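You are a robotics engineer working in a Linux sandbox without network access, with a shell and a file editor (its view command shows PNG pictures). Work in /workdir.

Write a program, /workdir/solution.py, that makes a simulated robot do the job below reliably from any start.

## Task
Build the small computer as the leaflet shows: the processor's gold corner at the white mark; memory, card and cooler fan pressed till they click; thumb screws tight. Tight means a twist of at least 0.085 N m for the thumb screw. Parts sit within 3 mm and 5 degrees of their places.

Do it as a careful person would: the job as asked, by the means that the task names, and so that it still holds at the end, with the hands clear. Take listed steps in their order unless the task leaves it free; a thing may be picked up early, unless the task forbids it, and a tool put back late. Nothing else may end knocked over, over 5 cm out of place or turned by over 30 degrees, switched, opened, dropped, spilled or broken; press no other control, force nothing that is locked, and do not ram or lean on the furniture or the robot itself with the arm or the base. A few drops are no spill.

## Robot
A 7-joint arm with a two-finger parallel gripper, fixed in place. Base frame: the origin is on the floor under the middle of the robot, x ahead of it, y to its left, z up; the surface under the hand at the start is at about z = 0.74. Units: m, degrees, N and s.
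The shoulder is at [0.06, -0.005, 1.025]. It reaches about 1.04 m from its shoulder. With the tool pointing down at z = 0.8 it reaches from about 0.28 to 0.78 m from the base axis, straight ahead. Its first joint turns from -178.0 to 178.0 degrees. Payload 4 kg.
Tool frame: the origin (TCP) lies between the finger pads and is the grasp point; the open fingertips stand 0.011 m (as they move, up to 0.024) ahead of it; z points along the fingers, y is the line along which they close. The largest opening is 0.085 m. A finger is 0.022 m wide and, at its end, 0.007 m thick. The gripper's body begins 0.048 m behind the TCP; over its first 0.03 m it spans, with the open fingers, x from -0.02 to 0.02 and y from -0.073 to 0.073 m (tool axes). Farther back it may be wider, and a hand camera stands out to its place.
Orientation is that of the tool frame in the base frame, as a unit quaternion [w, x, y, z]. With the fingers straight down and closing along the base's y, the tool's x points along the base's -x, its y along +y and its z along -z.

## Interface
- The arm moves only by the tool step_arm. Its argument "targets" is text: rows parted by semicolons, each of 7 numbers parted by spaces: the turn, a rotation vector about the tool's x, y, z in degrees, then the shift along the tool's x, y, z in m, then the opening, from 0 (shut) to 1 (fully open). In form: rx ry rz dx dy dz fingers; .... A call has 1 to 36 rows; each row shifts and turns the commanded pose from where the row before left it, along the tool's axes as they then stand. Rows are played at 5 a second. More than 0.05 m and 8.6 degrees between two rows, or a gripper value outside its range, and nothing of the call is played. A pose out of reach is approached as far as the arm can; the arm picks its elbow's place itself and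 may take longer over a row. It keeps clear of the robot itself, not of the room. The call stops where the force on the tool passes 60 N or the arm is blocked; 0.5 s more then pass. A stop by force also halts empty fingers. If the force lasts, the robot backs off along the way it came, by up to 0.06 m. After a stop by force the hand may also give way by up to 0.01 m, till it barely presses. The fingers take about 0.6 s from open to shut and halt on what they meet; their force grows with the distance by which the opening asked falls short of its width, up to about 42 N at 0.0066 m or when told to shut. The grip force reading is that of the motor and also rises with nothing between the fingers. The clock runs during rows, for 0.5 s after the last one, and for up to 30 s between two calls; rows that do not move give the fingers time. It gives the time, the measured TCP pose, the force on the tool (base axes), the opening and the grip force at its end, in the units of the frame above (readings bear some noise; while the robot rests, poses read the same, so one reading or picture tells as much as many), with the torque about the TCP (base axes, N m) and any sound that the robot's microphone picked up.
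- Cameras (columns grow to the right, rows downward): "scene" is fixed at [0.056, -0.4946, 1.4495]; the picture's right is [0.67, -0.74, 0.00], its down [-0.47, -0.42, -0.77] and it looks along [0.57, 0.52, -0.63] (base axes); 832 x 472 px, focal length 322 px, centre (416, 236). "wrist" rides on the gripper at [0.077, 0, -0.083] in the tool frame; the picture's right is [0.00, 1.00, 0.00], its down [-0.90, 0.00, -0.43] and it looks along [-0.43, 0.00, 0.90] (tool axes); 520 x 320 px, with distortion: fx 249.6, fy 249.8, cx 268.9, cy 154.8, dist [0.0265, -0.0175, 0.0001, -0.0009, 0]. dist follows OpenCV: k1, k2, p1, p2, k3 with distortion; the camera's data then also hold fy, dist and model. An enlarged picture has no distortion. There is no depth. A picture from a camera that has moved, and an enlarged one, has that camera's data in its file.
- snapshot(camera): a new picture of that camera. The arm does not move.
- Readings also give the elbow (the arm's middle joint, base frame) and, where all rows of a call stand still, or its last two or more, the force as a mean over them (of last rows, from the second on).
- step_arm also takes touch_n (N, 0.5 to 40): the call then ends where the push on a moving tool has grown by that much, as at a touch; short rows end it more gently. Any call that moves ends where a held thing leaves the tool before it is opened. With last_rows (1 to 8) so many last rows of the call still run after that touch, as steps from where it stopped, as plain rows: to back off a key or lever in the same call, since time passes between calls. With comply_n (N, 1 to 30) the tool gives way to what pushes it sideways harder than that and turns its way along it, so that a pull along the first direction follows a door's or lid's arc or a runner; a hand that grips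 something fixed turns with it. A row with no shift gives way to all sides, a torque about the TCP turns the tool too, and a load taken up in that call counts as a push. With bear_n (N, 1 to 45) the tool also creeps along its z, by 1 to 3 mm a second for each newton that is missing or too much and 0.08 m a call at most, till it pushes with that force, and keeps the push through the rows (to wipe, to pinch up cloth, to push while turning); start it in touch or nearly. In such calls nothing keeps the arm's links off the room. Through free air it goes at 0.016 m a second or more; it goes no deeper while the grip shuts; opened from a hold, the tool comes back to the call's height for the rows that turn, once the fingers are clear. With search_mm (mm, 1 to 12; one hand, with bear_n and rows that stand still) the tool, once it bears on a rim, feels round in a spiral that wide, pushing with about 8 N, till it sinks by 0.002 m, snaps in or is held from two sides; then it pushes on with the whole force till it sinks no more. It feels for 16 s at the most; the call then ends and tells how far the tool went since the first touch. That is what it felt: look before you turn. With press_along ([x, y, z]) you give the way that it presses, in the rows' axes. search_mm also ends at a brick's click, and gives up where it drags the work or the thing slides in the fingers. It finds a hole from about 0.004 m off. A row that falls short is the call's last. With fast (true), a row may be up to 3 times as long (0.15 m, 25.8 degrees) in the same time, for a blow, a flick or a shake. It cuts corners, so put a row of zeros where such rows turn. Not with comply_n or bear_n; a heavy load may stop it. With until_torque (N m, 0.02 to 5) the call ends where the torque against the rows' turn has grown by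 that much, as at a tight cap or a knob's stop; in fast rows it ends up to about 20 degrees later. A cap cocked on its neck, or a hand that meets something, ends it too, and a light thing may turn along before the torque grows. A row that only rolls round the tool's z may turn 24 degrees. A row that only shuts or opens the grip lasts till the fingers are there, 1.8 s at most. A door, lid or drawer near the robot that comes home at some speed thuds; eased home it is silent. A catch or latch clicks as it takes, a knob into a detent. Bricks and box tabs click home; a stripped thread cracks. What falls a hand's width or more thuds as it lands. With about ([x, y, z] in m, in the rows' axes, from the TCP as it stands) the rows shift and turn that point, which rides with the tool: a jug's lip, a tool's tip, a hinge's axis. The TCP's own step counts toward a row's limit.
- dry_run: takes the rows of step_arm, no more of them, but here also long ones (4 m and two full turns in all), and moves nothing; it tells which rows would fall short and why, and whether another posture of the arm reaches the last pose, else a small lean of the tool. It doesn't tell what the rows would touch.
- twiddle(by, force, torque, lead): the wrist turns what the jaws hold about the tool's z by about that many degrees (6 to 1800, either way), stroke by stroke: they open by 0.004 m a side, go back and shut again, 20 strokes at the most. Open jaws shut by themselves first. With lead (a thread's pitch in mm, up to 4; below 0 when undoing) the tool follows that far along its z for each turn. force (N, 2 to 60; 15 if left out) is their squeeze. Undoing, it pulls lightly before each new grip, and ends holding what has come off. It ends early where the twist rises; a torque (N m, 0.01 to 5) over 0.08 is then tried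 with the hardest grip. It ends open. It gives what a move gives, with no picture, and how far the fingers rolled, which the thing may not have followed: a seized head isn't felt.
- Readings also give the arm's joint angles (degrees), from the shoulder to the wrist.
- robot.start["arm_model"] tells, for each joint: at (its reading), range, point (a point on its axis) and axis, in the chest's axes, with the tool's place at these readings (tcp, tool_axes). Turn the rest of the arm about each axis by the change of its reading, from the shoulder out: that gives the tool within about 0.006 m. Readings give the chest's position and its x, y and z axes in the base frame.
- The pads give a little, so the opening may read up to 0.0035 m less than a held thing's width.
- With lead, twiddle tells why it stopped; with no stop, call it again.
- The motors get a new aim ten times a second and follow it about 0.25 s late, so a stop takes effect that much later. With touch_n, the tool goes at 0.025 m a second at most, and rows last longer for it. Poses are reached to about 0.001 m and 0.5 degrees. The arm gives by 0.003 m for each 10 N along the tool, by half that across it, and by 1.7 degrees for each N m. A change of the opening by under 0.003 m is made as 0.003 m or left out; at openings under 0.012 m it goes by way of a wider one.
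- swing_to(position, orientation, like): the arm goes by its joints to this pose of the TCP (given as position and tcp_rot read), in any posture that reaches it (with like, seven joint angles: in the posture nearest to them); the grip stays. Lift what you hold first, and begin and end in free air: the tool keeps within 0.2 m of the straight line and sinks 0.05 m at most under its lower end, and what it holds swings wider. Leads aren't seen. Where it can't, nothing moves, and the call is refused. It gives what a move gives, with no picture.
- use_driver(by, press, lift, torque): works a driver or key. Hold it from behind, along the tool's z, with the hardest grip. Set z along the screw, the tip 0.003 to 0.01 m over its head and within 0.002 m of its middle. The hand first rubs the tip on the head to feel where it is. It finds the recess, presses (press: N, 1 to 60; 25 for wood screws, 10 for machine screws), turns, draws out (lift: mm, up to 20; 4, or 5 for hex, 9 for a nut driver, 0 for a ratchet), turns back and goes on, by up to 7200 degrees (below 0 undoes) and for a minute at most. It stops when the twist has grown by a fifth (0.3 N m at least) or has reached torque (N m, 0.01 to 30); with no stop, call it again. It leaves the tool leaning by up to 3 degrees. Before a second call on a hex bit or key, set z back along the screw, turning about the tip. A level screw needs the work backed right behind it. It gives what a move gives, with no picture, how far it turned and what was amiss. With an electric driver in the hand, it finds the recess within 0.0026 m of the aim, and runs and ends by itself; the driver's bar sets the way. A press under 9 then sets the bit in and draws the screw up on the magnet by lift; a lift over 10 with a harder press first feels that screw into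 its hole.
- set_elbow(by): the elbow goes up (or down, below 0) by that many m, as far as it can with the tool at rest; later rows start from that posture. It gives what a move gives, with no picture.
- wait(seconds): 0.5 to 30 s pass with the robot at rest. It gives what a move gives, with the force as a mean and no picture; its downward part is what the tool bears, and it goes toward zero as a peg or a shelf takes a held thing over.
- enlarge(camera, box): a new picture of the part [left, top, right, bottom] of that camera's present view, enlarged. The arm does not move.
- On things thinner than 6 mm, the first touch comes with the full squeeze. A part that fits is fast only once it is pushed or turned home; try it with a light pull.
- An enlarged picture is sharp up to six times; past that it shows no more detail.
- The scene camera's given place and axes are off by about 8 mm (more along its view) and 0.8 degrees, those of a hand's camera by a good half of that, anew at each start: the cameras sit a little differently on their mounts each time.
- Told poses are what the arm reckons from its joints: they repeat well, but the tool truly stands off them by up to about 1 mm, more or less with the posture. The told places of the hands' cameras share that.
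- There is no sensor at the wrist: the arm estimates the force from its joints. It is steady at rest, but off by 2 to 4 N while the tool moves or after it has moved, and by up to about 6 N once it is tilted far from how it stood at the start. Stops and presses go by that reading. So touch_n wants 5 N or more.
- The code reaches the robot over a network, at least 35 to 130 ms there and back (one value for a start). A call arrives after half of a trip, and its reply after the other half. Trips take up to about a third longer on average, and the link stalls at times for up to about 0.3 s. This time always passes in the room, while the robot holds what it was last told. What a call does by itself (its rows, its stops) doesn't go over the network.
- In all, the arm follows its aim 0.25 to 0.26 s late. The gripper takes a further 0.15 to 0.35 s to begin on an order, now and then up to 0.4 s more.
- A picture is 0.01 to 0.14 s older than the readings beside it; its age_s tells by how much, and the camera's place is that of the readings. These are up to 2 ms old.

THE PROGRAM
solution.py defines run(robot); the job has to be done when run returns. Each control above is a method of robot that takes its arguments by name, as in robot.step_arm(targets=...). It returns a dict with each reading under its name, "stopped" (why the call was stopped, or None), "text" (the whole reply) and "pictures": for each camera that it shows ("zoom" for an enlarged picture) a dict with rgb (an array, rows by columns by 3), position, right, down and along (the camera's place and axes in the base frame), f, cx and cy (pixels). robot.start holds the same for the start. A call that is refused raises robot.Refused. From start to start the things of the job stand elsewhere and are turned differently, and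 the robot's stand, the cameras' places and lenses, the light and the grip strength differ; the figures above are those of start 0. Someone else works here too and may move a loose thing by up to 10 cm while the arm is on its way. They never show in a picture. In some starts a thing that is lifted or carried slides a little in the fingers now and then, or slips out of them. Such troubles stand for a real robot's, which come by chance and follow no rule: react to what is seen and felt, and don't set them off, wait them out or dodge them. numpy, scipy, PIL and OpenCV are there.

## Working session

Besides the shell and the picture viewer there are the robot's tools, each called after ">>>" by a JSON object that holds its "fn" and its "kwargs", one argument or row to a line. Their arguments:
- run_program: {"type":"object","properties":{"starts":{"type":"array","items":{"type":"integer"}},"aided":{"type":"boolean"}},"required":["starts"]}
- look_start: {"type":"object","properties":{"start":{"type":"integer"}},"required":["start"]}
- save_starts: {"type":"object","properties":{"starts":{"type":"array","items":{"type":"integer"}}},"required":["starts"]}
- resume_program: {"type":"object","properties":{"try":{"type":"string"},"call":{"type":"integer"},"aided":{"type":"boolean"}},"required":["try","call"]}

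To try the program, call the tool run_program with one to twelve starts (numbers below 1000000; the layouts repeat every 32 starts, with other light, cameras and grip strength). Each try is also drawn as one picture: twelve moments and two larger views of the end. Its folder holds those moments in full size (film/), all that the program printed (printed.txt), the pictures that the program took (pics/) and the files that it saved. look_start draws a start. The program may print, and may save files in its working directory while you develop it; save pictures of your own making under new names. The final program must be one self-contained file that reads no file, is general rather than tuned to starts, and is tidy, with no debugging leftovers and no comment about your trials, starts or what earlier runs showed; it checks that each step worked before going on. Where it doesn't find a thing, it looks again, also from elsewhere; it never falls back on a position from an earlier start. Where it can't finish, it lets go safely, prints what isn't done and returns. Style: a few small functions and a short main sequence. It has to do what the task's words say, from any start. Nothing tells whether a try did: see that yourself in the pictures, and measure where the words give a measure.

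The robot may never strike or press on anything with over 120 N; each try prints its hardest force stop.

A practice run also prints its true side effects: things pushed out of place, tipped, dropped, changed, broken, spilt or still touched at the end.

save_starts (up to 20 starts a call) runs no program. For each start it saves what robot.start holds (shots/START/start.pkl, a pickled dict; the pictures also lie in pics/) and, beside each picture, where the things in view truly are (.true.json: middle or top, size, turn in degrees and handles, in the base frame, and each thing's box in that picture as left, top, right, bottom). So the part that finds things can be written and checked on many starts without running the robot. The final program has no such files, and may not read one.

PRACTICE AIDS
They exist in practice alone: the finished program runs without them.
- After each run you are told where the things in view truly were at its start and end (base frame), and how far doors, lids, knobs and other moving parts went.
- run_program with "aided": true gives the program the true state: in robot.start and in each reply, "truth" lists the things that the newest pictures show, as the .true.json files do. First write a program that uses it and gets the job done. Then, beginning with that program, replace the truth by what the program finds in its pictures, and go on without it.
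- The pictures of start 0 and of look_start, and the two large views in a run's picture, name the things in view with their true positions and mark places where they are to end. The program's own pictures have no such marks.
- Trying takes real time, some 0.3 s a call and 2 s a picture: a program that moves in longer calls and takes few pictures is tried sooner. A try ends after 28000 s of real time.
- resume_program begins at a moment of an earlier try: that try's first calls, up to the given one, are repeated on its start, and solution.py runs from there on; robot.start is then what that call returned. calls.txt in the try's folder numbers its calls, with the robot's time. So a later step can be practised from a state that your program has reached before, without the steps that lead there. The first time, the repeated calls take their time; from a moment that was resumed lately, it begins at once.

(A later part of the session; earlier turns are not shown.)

```bash
cd /workdir && cat src/h_plan.py
```

```text
# ---------------------------------------------------------------- planning a move

Holds = namedtuple("Holds", "tools points widths depths slacks costs")
Plan = namedtuple("Plan", "cost step hold width depth slack opening")
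REGRASP_COST, RUN_IN = 12.0, 25.0


def face_holds(handle, face, half):
    """The holds from over one face of a handle, as (tool, point held, width, depth, area of the pad that bears)."""
    pad = np.array([(x, 0, -z) for x in np.arange(-10.5, 11) for z in np.arange(0.25, 37, 0.5) if abs(x) - z < 8.6])
    reach = 10 * int(max(half[0] - 8, 0) / 10)
    for depth, pitch in product([depth for depth in handle.depths if depth <= max(2 * half[2], 6)], np.arange(-60, 61, 7.5)):
        tip = hand_pose([0, 0, 0], 0, pitch)
        tip = raised(tip, -depth - moved(tip, [(x, 0, z) for x, z in PAD])[:, 2].min())
        x, _, z = moved(tip, pad).T
        x, tool = x[(z < 0) & (z > -2 * half[2])], face @ tip @ frame(z=-fingertip(2 * half[1]))
        for slide in range(-reach, reach + 1, 10):
            slid = tool.copy()
            slid[:3, 3] += (slide - x.mean()) * face[:3, 0]
            yield slid, moved(face, [slide, 0, -depth / 2]), 2 * half[1], depth, (abs(x - x.mean() + slide) < half[0]).sum() / 2


@lru_cache(None)
def holds_of(name):
    """All ways to hold a part that keep the fingers off the rest of it, in the part's frame."""
    kind, found = KINDS[name], []
    for handle, axes in product(kind.handles, Rotation.create_group("O").as_matrix()):
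        across, bounds = "xyz"[np.abs(axes[:, 1]).argmax()], np.reshape(handle.bounds, (3, 2))
        if across not in handle.across:
            continue
        half = np.abs(axes.T @ np.ptp(bounds, axis=1)) / 2
        face = frame(*bounds.mean(1) + half[2] * axes[:, 2])
        face[:3, :3] = axes
        fingers = edge_points(hand(2 * half[1] + 1)[:-1], 8.0)
        proud = [solid for solid in kind.solids if np.abs(corners([solid], inv(face))[:, 1]).max() > half[1] + 0.5]
        for tool, point, width, depth, area in face_holds(handle, face, half):
            if not proud or distance(moved(tool, fingers), proud) > 0.05:
                cost = 80 / np.sqrt(area) + 2 * handle.across.index(across)
                found += [(turn @ tool, moved(turn, point), width, depth, 0, cost) for turn in turns_of(name)]
    return Holds(*map(np.array, zip(*found)))


def rough_holds(name, pose, count):
    """Holds on any two opposite spots of a part in this pose. By their slack it turns as the fingers close."""
    solids, aspects, random, found = KINDS[name].solids, aspects_of(name), np.random.default_rng(), []
    spots, normals = (np.swapaxes(field[:, :, :12], 1, 2).reshape(-1, 3) for field in (aspects.spots, aspects.normals))
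    behind = (spots * normals).sum(1)[:, None] - normals @ spots.T
    opposite = (normals @ normals.T < -0.95) & (behind > 0) & (cdist(spots, spots) ** 2 - behind ** 2 < 6)
    spots = moved(pose, spots + middle_of(solids))
    skin = np.r_[spots, moved(pose, edge_points(solids, 2.0))]
    for pair in spots[random.choice(np.argwhere(opposite & (abs(normals @ pose[2, :3]) < 0.9)), count)]:
        x, y, z = pair[0] - pair[1]
        heading, roll = np.degrees([np.arctan2(-x, y), np.arctan2(z, np.hypot(x, y)) * min(random.uniform(0, 1.5), 1)])
        tip = (hand_pose(pair.mean(0), heading + random.laplace(0, 5)) @ frame(rx=roll + random.laplace(0, 3))
               @ frame(ry=random.normal(0, 30)) @ frame(random.uniform(-9, 9), 0, 1 + random.exponential(5)))
        ends, points = moved(inv(tip), pair), moved(inv(tip), skin)
        margin, between = min(11 - abs(ends[:, 0]).max(), -ends[:, 2].max()), points[(abs(points[:, 0]) < 12) & (points[:, 2] < 1)]
        if margin > 1 and between[:, 2].min() > -37 and np.ptp(between[:, 1]) < FULL_OPENING - 6:
            width, slack = np.ptp(between[:, 1]), np.ptp(between[:, 1]) - np.ptp(ends[:, 1])
            tool = inv(pose) @ tip @ frame(0, between[:, 1].min() + width / 2, -fingertip(width))
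            found.append((tool, moved(inv(pose), pair.mean(0)), width, 10, slack + 0.1, 8 + slack + 16 / margin))
    return Holds(*map(np.array, zip(*found)))


def strain(name, holds, pose, steepest=62):
    """What each hold costs with the part in this pose; endless where the arm or the table rule it out."""
    costs = np.full(len(holds.costs), np.inf)
    some = np.flatnonzero(holds.tools[:, :3, 2] @ pose[2, :3] < -np.cos(np.radians(steepest)))
    tools = pose @ holds.tools[some]
    lean, roll = lean_of(tools), wrist_roll(tools)
    lowest = np.c_[pad_points(tools, holds.widths[some])[..., 2], tools[:, 2, :3] @ corners(CAMERAS).T + tools[:, 2, 3:]].min(1)
    possible = (abs(roll) < 165 - 0.8 * lean) & (lowest > TABLE_Z + 0.1)
    possible &= reachable(tools) & reachable(raised(tools @ frame(z=-RUN_IN), 90))
    lever = norm((holds.points[some] - middle_of(KINDS[name].solids)) @ pose[:2, :3].T, axis=1)
    costs[some[possible]] = (lean / 16 + 1.5 * (lean / 45) ** 4 + (lever / 21) ** 2 + (roll / 130) ** 4)[possible]
    return costs


@lru_cache(None)
def hand_shape(width):
    return CAMERAS + hand(width), edge_points(CAMERAS + hand(width)), corners(CAMERAS + gripper(width))


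def clearance(width, tool, solids):
    """The gap between the hand, at this opening, and the solids. Only the pads may come near the table."""
    own, edges, body = hand_shape(round(2 * width) / 2)
    spine = moved(tool, [[0, 0, z] for z in (0, -80, -160, -280)])
    near = [solid for solid in solids if (spine @ solid.normals.T - solid.limits).max(1).min() < 120] or solids
    return min(distance(moved(tool, edges), near), distance(corners(near, inv(tool)), own), moved(tool, body)[:, 2].min() - TABLE_Z)


def obstacles(bench, lot, seat):
    """All solids that the hand must keep off while it moves the part in this seat."""
    things = [*bench.things(but=lot), (lot.solids(but=seat), lot.pose), (SURROUNDINGS, bench.case)]
    return [solid for thing in things for solid in placed(*thing)]


def rest_step(lot, seat):
    """The step that puts a part down in this seat."""
    sunk = max(extent(lot.stand)[1, 2] - extent(lot.kind.solids, seat)[0, 2], 0) if lot.stand else 0
    return Step(lot.name, lot, seat, sunk + 1, 0.6 * sunk if sunk > 2 else 10)


def on_table(step):
    return isinstance(step.host, Lot) and not step.host.stand


def free_spots(bench, radius, near, count=2):
    """Places on the table, well within reach, where a part has room all round."""
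    spots = moved(bench.case, [(x, y, TABLE_Z - FLOOR_Z) for x in range(-440, 481, 20) for y in range(-180, 181, 20)])
    outlines = [footprint(*thing) for thing in bench.things()]
    room = np.array([min(-cv2.pointPolygonTest(line, spot[:2].tolist(), True) for line in outlines) for spot in spots]) - radius
    inside = moved(inv(bench.case), spots)[:, 1] - extent(TABLE_TOP)[0, 1] - radius
    merit = np.minimum(room, 70) + np.minimum(inside, 80) / 2
    merit -= abs(norm((spots - SHOULDER)[:, :2], axis=1) - 480) / 3 + norm(spots - near, axis=1) / 15
    merit[(room < 10) | (inside < 25)] = -np.inf
    for _ in range(count):
        if merit.max() > -np.inf:
            best = spots[merit.argmax()]
            merit[norm(spots - best, axis=1) < 150] = -np.inf
            yield best


def rests(bench, name, origin, leaving):
    """The steps that would put a part down for another hold: in the vacant slots of its stand, or on the table."""
    kind, steps = KINDS[name], []
    for lot in bench.lots:
        if lot.name == name and lot.stand and lot.pose is not None:
            taken = [extent(kind.solids, seat).mean(0) for seat in lot.seats if seat is not leaving]
            for seat, slot in product(kind.seats, kind.slots):
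                if all(norm((middle - seat[:3, 3])[:2]) > 15 for middle in taken):
                    steps += [rest_step(lot, frame(*seat[:3, 3]) @ frame(rz=turn) @ frame(*-seat[:3, 3]) @ seat @ slot)
                              for turn in (0, 180)]
    for spot in free_spots(bench, norm(np.ptp(extent(kind.solids), axis=0)) / 2, origin.pose[:3, 3]):
        for side, yaw in product(kind.sides, range(0, 360, 45)):
            steps.append(rest_step(Lot(name, frame(*spot, rz=bearing(spot) + yaw), []), lying(name, side)))
    return steps


def onward_costs(bench, step, lot, seat, moves):
    """The steps that could take a part on, each with the cost of the way from there to its goal."""
    goals = [step._replace(place=step.place @ turn) for turn in turns_of(step.name)]
    targets, holds = goals + rests(bench, step.name, lot, seat), holds_of(step.name)
    strains = np.array([strain(step.name, holds, bench.goal(target), 1 if target.fastening == "screw" else 62) for target in targets])
    onward = np.r_[np.zeros(len(goals)), np.full(len(targets) - len(goals), np.inf)]
    for _ in range(4):
        by_hold = (strains + onward[:, None]).min(0) + holds.costs
        onward[len(goals):] = REGRASP_COST * (1 + moves) + (strains[len(goals):] + by_hold).min(1)
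    return targets, onward, strains


def best_plan(bench, pose, solids, holds, targets, costs):
    """The plainest of the holds and targets, with the costs given for each pair, that leaves the hand room at both ends."""
    name, best = targets[0].name, Plan(np.inf, *[None] * 6)
    costs = costs + holds.costs + strain(name, holds, pose)
    order = np.argsort(costs.min(0))[:np.isfinite(costs).any(0).sum()]
    near = [solid for solid in solids if distance(moved(pose, edge_points(KINDS[name].solids)), [solid]) < 20]
    tips = pad_points(pose @ holds.tools[order], holds.widths[order] + 3)
    order = order[np.broadcast_to(distance(tips, near), order.shape) > 0.3]
    for k in order[np.unique(np.geomspace(1, len(order) + 1, 1500).astype(int))[:-1] - 1]:
        width = holds.widths[k]
        if costs[:, k].min() >= best.cost:
            break
        room = clearance(width, pose @ holds.tools[k], solids)
        for spare, enough in ((12, 2), (5, 1), (3, 0.3)) * int(room > 0.3):
            opening = np.clip(width + spare, 13, FULL_OPENING)
            gap = min(room, clearance(opening, pose @ holds.tools[k], solids))
            if gap > enough:
                break
        else:
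            continue
        for t in np.argsort(costs[:, k])[:20]:
            cost = costs[t, k] + 30 / spare ** 2 + 2 * max(3 - gap, 0)
            if cost >= best.cost:
                break
            there = clearance(max(width + 4, 13), bench.goal(targets[t]) @ holds.tools[k], solids)
            cost += 2 * max(1.5 - there, 0)
            if there > -1.2 and cost < best.cost:
                best = Plan(cost, targets[t], holds.tools[k], width, holds.depths[k], holds.slacks[k], opening)
    return best


def plan_move(bench, step, lot, seat, moves):
    """How to hold a part and where to take it. One that lies awkwardly is taken anyhow and laid on the table."""
    name, pose, solids = step.name, lot.pose @ seat, obstacles(bench, lot, seat)
    targets, onward, strains = onward_costs(bench, step, lot, seat, moves)
    plans = [best_plan(bench, pose, solids, holds_of(name), targets, strains + onward[:, None])]
    spots = [(target._replace(place=raised(target.place, 10)), cost) for target, cost in zip(targets, onward) if on_table(target)]
    spots += [(target._replace(place=raised(lying(name, frame(*-pose[:3, 3]) @ pose), 10)), 200) for target, _ in spots[::5]]
    for count in (8000, 60000) if lot.loose and spots else ():
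        holds = rough_holds(name, pose, count)
        costs = np.array([strain(name, holds, bench.goal(target)) + cost for target, cost in spots])
        plans.append(best_plan(bench, pose, solids, holds, [target for target, _ in spots], costs))
        if any(plan.step for plan in plans):
            break
    plan = min(plans, key=lambda plan: plan.cost)
    if plan.step is None:
        raise Trouble("there is no way to take hold of it")
    return plan


def plan_rest(bench, step, lot, seat, hold):
    """The step that puts down a part which was taken with this hold and does not go into its place."""
    targets, onward, strains = onward_costs(bench, step, lot, seat, 0)
    allowed = (holds_of(step.name).tools == hold).all((1, 2)) & (onward[:, None] > 0)
    plan = best_plan(bench, lot.pose @ seat, obstacles(bench, lot, seat), holds_of(step.name), targets,
                     np.where(allowed, strains + onward[:, None], np.inf))
    return plan.step or rest_step(lot, seat)
```

```bash
cd /workdir && cat src/i_steps.py; cat dev/e8.py
```

```text
# ---------------------------------------------------------------- picking and placing

SCREW_TORQUE = 0.1


def headroom(tool, solids, pose):
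    """How far the tool has to rise for its fingers to be over a part."""
    return extent(solids, pose)[1, 2] - extent(pads(0), tool)[0, 2]


def backed(tool, length):
    """The tool, drawn up by this length so that its pads slide past what is between them."""
    way = [0, 0, 1] - tool[2, 1] * tool[:3, 1]
    return frame(*length * way / norm(way)) @ tool


def approach(bench, lot, seat, plan):
    """Hovers over a part and measures it from there."""
    arm, solids, pose = bench.arm, lot.kind.solids, lot.pose @ seat
    tool = pose @ plan.hold @ frame(z=-RUN_IN)
    tool = backed(tool, max(headroom(tool, solids, pose) + 5, 0))
    arm.opening = plan.opening + 20
    bench.travel(raised(tool, max(20, TABLE_Z + 105 - tool[2, 3])), rest=4)
    picture = arm.look(corners(solids, pose), 12)
    picture.blockers += bench.things(but=lot)
    shift, turn = 1.5 if lot.loose else 3, 2 * (lot.name != "thumb screw" or abs(pose[2, 2]) < 0.99)
    seen, match = fit([picture], solids, pose, [shift, shift, 0.3, 0, 0, turn], [(lot.solids(but=seat), lot.pose)])
    if match < (0.2 if lot.loose else 0.35):
        raise Trouble("it is not where it was")
    arm.opening = min(plan.opening, plan.width + 3.6) if plan.depth < 5 else plan.opening
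    arm.move(raised(seen @ inv(pose) @ tool, 10))
    return seen, seen @ inv(pose) @ tool


def take(bench, lot, seat, plan):
    """Closes the fingers on a part. For a shallow hold they feel for the depth; that and a rough one are squeezed gently."""
    arm, shallow, hold = bench.arm, plan.depth < 5, plan.hold
    pose, above = approach(bench, lot, seat, plan)
    tool = pose @ hold
    arm.go(above, backed(tool @ frame(z=4 - RUN_IN), 4), backed(tool, 4) if shallow else tool @ frame(z=-4), pace=5.0, touch_n=8)
    if arm.stopped:
        raise Trouble("the fingers met something")
    if shallow:
        arm.align(backed(tool, 4))
        arm.shift((tool - backed(tool, 12))[:3, 3], 0.8, touch_n=5)
    if not shallow or arm.tool[2, 3] < tool[2, 3] - 3:
        arm.align(tool)
        hold = hold @ frame(*offsets(inv(tool) @ arm.tool) * [1, 0, 1, 0, 1, 0])
    note("felt", offsets(inv(tool) @ arm.tool))  #D
    arm.grip(max(plan.width - plan.slack - 2.2, 0) if shallow or plan.slack else 0)
    if not -3 - plan.slack < arm.width - plan.width < 2 or arm.width < 0.3:
        raise Trouble("the fingers did not close on it")
    lot.give_up(seat)
    bench.load, bench.gripped, bench.held, bench.doubtful = lot.kind.solids, inv(hold), inv(hold), lot.loose
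    width = arm.width
    arm.shift([0, 0, 25], 4.0)
    if arm.width < width - 2.5 - plan.slack:
        set_down(bench, 28)
        raise Trouble("it has turned in the fingers")


def closeups(arm, solids, pose, margin):
    """A picture of a part as a whole, and one of each of its ends."""
    whole = arm.look(corners(solids, pose), margin)
    points = moved(pose, outline(whole, solids, pose).points)
    if not len(points):
        return [whole]
    rows = whole.pixels(moved(inv(whole.pose), points))[:, 1]
    ends = np.sort(rows)[[len(rows) // 12, -1 - len(rows) // 12]]
    return [whole, *(arm.look(points[abs(rows - end) <= 0.25 * np.ptp(ends)], margin) for end in ends)]


def measure_held(bench):
    """Corrects the pose of the part in the hand. Only a clear gain counts as a slide or a turn in the fingers."""
    arm, solids, around = bench.arm, bench.load, bench.things()[:-1]
    pictures = closeups(arm, solids, arm.tool @ bench.held, 45)
    pose = arm.tool @ bench.gripped
    pivot = frame(*moved(arm.tool, [0, 0, fingertip(arm.width) - 6]), rz=yaw_of(arm.tool @ frame(rz=90)) + 90)
    best, match = fit(pictures, solids, pose, [1.2, 0.6, 0, 0, 0, 0.3], around, pivot)
    guesses = [(raised(pose, -3), [1.2, 0.6, 5, 0, 0, 0.3], 0.1), (raised(arm.tool @ bench.held, -2), [3, 0.6, 5, 0, 5, 0.3], 0.17)]
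    if bench.doubtful:
        guesses = [(pose, [2, 0.6, 0, 0, 4, 1], 0.04), *guesses, (arm.tool @ bench.held, [6, 0.6, 6, 1, 12, 2], 0.12)]
    for guess, spread, gain in guesses:
        other, better = fit(pictures, solids, guess, spread, around, pivot)
        if better > match + gain and np.abs(offsets(inv(best) @ other)).max() > 1.5:
            best, match = other, better
    note("held", offsets(inv(pivot) @ best @ inv(pose) @ pivot), match)  #D
    if match < 0.2:
        raise Trouble("it does not sit in the hand as it should")
    bench.held = inv(arm.tool) @ best


def measure_host(bench, step, part):
    """Corrects the pose of the step's host by a picture, in which the part is passed over; gives the height that it shows."""
    lot = step.host if isinstance(step.host, Lot) else None
    solids, pose = (lot.solids(), lot.pose) if lot else (bench.assembly(), bench.case)
    picture = bench.arm.look(corners([box(-90, 90, -90, 90, 0, 1, GREY)], frame(*bench.goal(step)[:3, 3], rz=yaw_of(pose))))
    picture.blockers += [(KINDS[step.name].solids, part)] + (bench.things(but=lot) if lot else [])
    seen, match = fit([picture], solids, raised(pose, 0.5), [3, 3, 0.5, 0, 0, 1.5] if lot else [2, 2, 1, 0, 0, 0.4])
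    if match < 0.35 or len(outline(picture, solids, seen).points) < (40 if lot else 150):
        return 0.0
    level = raised(seen, pose[2, 3] - seen[2, 3])
    if lot:
        lot.pose = level
    else:
        bench.case = level
    for index, (name, solids, place) in enumerate(bench.built):
        if name == step.host == "cage":
            cage, match = fit([picture], solids, seen @ place, [1, 1, 0, 0, 0, 0.5])
            bench.built[index] = name, solids, inv(seen) @ cage if match > 0.5 else place
    return seen[2, 3] - pose[2, 3]


def height_over(bench, step):
    """How far the held part's middle is over its place."""
    return moved(bench.arm.tool @ bench.held - bench.goal(step), middle_of(bench.load))[2]


def has_entered(bench, step, unloaded):
    """Whether the lowered part is in its place. One that has to click is pressed first, and has to give way where it is snug."""
    arm, height = bench.arm, height_over(bench, step)
    if step.fastening == "click" and height < step.seated + step.snug:
        arm.press(30, unloaded, bench.held[:3, 3], bench.goal(step)[:3, 3])
        note("then", offsets(inv(bench.goal(step)) @ arm.tool @ bench.held))  #D
    if height_over(bench, step) > min(step.seated, height - step.snug + 2):
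        return arm.clicked
    return not step.fastening or arm.clicked or arm.is_caught()


def lower(bench, step, feel_round):
    """Lowers the held part by feel; tells whether it went into its place."""
    arm = bench.arm
    arm.clicked, unloaded = False, arm.force
    arm.shift([0, 0, -height_over(bench, step) - 2.5], 1.2, rest=2, touch_n=7)
    note("depth", offsets(inv(bench.goal(step)) @ arm.tool @ bench.held))  #D
    entered = has_entered(bench, step, unloaded)
    if entered or not feel_round:
        return entered
    arm.play([STILL] * 4, bear_n=10, search_mm=3, press_along=(-arm.tool[2, :3]).tolist())
    arm.shift(0.5 * (arm.force - unloaded) * (not arm.stopped), 3.0, rest=2)
    note("searched", offsets(inv(bench.goal(step)) @ arm.tool @ bench.held))  #D
    if isinstance(step.host, Lot):
        measure_held(bench)
    return has_entered(bench, step, unloaded)


def insert(bench, step):
    """Carries the held part to its place and puts it in, with a new look and a little farther off at each attempt."""
    arm, plain_attempts = bench.arm, 5 if isinstance(step.host, Lot) else 0
    bench.travel(raised(bench.goal(step) @ inv(bench.held), step.entry + 20), rest=4)
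    for attempt in range(-plain_attempts, 7):
        measure_held(bench)
        measure_host(bench, step, arm.tool @ bench.held)
        count = attempt + plain_attempts if attempt < 0 else max(attempt - 1, 0)
        nudge = moved(frame(rz=137.5 * count), [0.5 * np.sqrt(count), 0, step.entry + 3])
        arm.align(frame(*nudge) @ bench.goal(step) @ inv(bench.held))
        if lower(bench, step, attempt >= 0):
            return
        arm.shift([0, 0, 8], 4.0)
        arm.move(raised(bench.goal(step) @ inv(bench.held), step.entry + 20), pace=5.0, rest=4)
    raise Trouble("it does not go into its place")


def release(bench, spare):
    """Opens the fingers a little and draws clear of the part, which counts as lost till it is noted somewhere."""
    arm, solids = bench.arm, bench.load
    bench.lost, bench.load = arm.tool @ bench.held, []
    arm.grip(max(arm.width + spare + 0.5, 13))
    tool = arm.tool @ frame(z=-RUN_IN)
    arm.go(tool, raised(tool, max(headroom(tool, solids, bench.lost) + 6, 0)), pace=5.0, rest=1)


def set_down(bench, depth):
    """Lowers the held part, by this depth at most, till it rests on something, and lets go of it."""
    arm = bench.arm
    depth = min(depth, extent(CAMERAS + gripper(arm.width), arm.tool)[0, 2] - TABLE_Z)
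    arm.shift([0, 0, -depth], 2.5, touch_n=7)
    release(bench, 8.0)


def put_down(bench, step):
    """Sets the held part down, to look at it and take it again from there."""
    if on_table(step):
        bench.travel(raised(bench.goal(step) @ inv(bench.held), 20), rest=4)
        set_down(bench, 45)
    else:
        insert(bench, step)
        release(bench, 8.0)


def tighten(bench, slide):
    """Turns a thumb screw till the twist is reached; the hand first goes after one that has slid down in it."""
    arm = bench.arm
    if slide > 1.5:
        arm.call("twiddle", by=270, force=15, torque=SCREW_TORQUE, lead=1.0)
        arm.shift([0, 0, -slide], 3.0)
    for _ in range(6):
        arm.call("twiddle", by=1800, force=15, torque=SCREW_TORQUE, lead=1.0)
        if arm.stopped:
            break
    return "torque asked" in str(arm.stopped)


def press_from_above(bench, step):
    """Presses on the top of a part with the shut fingertips till it clicks."""
    arm, pose = bench.arm, bench.goal(step)
    spot = moved(pose, [0, 0, extent(KINDS[step.name].solids)[1, 2]])
    heading = min((heading_of(arm.tool) + turn for turn in (90, -90)), key=lambda h: abs(wrapped(h - bearing(spot))))
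    top = hand_pose(spot, heading) @ frame(z=-fingertip(0))
    arm.opening = 0
    arm.move(raised(top, 30))
    for _ in range(2):
        arm.align(raised(top, 8))
        unloaded = arm.force
        arm.shift([0, 0, -12], 1.2, rest=2, touch_n=6)
        note("top", offsets(inv(top) @ arm.tool))  #D
        arm.press(54, unloaded, [0, 0, fingertip(0)], spot)
        note("top", offsets(inv(top) @ arm.tool), arm.clicked)  #D
        arm.shift([0, 0, 25], 5.0)
        if arm.clicked:
            return
    raise Trouble("it does not click")


def check(bench, step):
    """Looks whether a part sits in its place, and notes it as built."""
    arm, solids = bench.arm, KINDS[step.name].solids
    arm.opening = FULL_OPENING
    arm.move(raised(arm.tool, 45), rest=4)
    height = measure_host(bench, step, bench.goal(step))
    goal, case = raised(bench.goal(step), height), raised(bench.case, height)
    pictures, around = closeups(arm, solids, goal, 30), [(bench.assembly(), case)]
    pose, match = fit(pictures, solids, goal, [1.5, 1.5, 0, 0, 0, 1], around)
    askew, better = fit(pictures, solids, raised(goal, 3), [4, 4, 6, 4, 4, 3], around)
    note("result", offsets(inv(goal) @ pose), match, "askew", offsets(inv(goal) @ askew), better)  #D
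    if not step.fastening and (match < 0.25 or better > match + 0.3 and norm((askew - goal)[:3, 3]) > 3):
        raise Trouble("it does not sit in its place")
    bench.built.append((step.name, solids, inv(case) @ pose))
    bench.lost = None


def build_in(bench, step):
    """Puts the held part in its place, fastens it and checks it."""
    arm = bench.arm
    insert(bench, step)
    tight = step.fastening != "screw" or tighten(bench, (bench.held - bench.gripped)[2, 3])
    release(bench, 0.0 if step.fastening == "screw" else 4.0)
    if not tight:
        raise Trouble("it does not get tight")
    if step.fastening == "click" and not arm.clicked:
        press_from_above(bench, step)
    check(bench, step)


def let_go(bench):
    """Leaves the hand empty and clear of things; a part in it is set down as it hangs, if possible on a free spot."""
    arm = bench.arm
    if bench.load:
        low, high = extent(bench.load, arm.tool @ bench.held)
        middle = np.r_[(low + high)[:2] / 2, low[2] - 50]
        for spot in free_spots(bench, norm(high - low) / 2, middle, 1):
            arm.go(*bench.route(frame(*spot, rz=bearing(spot) - bearing(middle)) @ frame(*-middle) @ arm.tool))
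        set_down(bench, 200)
    else:
        arm.grip(max(arm.width + 5, 13))
        arm.shift(-RUN_IN * arm.tool[:3, 2], 5.0)
    arm.shift([0, 0, 30], 8.0)


def move_part(bench, step, moves):
    """Moves the step's part once: into its place, or where it can be held better. Tells whether it is in its place."""
    lot = locate(bench, step.name)
    seat = min(lot.seats, key=lambda seat: norm((lot.pose @ seat)[:3, 3] - SHOULDER))
    try:
        plan = plan_move(bench, step, lot, seat, moves)
        take(bench, lot, seat, plan)
    except Trouble:
        if not bench.load and bench.lost is None:
            if lot.loose or lot.missed:
                bench.lost = lot.give_up(seat)
            lot.missed = not lot.missed
        raise
    if isinstance(plan.step.host, Lot):
        put_down(bench, plan.step)
        return False
    try:
        build_in(bench, plan.step)
    except Trouble as trouble:
        if bench.load and not isinstance(trouble, Slipped):
            put_down(bench, plan_rest(bench, step, lot, seat, plan.hold))
        raise
    return True


def install(bench, step):
    """Works on a step till it is done, starting afresh after each trouble."""
    troubles, moves, clear = [], 0, True
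    while len(troubles) < 10 and moves < 14:
        try:
            if not clear:
                let_go(bench)
            if move_part(bench, step, moves):
                return
            moves, clear = moves + 1, True
        except Trouble as trouble:
            note("TROUBLE", repr(trouble), "call", _L["n"])  #D
            troubles.append(trouble)
            clear = False
            if bench.load and isinstance(trouble, Slipped):
                bench.lost, bench.load = bench.arm.tool @ bench.held, []
    let_go(bench)
    raise Trouble("no hold leads to its place" if clear else troubles[-1])


def prepare(robot):
    arm = Arm(robot)
    bench = Bench(arm, calibrate_camera(arm, find_case(arm)))
    survey(bench)
    return bench


def run(robot):
    done = 0
    try:
        bench = prepare(robot)
        for step in STEPS:
            install(bench, step)
            done += 1
        bench.arm.shift([0, 0, 80], 20.0)
    except Trouble as trouble:
        if done < len(STEPS):
            print("Stopped at the %s: %s." % (STEPS[done].name, trouble))
            print("Not done:", ", ".join(step.name for step in STEPS[done:]))
# practice drops with recovery: the first carry of the chosen steps lets go on the way
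_ins8, _inst8, _tig8 = insert, install, tighten
_L['dropped'] = set()
def insert(bench, step):
    arm = bench.arm; k0 = _L['k'] - 1
    if k0 in CFG.get('drop', ()) and k0 not in _L['dropped']:
        _L['dropped'].add(k0); rng = np.random.default_rng(int(arm.lens['f'] * 1000) + CFG.get('seed', 0) + 77 * k0)
        poses = arm.path(bench.route(raised(bench.goal(step) @ inv(bench.held), step.entry + 20))); n = len(poses)
        k = int(rng.integers(1, max(n - 5, 2))); rows = [offsets(inv(a) @ b) for a, b in zip(poses, poses[1:])]
        tilt = np.r_[0, 0, 0, rng.normal() * 3, rng.normal() * 3, 0]
        arm.play(rows[:k - 1] + [rows[k - 1] + tilt * (norm(tilt) + norm(rows[k - 1][3:]) < 8)])
        arm.opening = min(arm.width + 14, FULL_OPENING); arm.play(rows[k:k + 4] + [STILL] * 2)
        note('   dropped at row', k, 'of', n); raise Slipped('practice')
    return _ins8(bench, step)
def tighten(bench, slide):
    if CFG.get('tight'): return _tig8(bench, slide)
    bench.arm.call('twiddle', by=200, force=15, lead=1.0); return True
def install(bench, step):
    k = _L['k']
    if step.host not in [n for n, _, _ in bench.built] or step.name == 'heatsink' and 'processor' not in [n for n, _, _ in bench.built]: _L['k'] += 1; return
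    try: return _inst8(bench, step)
    except Trouble as t:
        note('GAVE UP', k, repr(t)); print('gave up', k, step.name); bench.lost = None; bench.load = []; bench.lots = [l for l in bench.lots if not l.loose]
```

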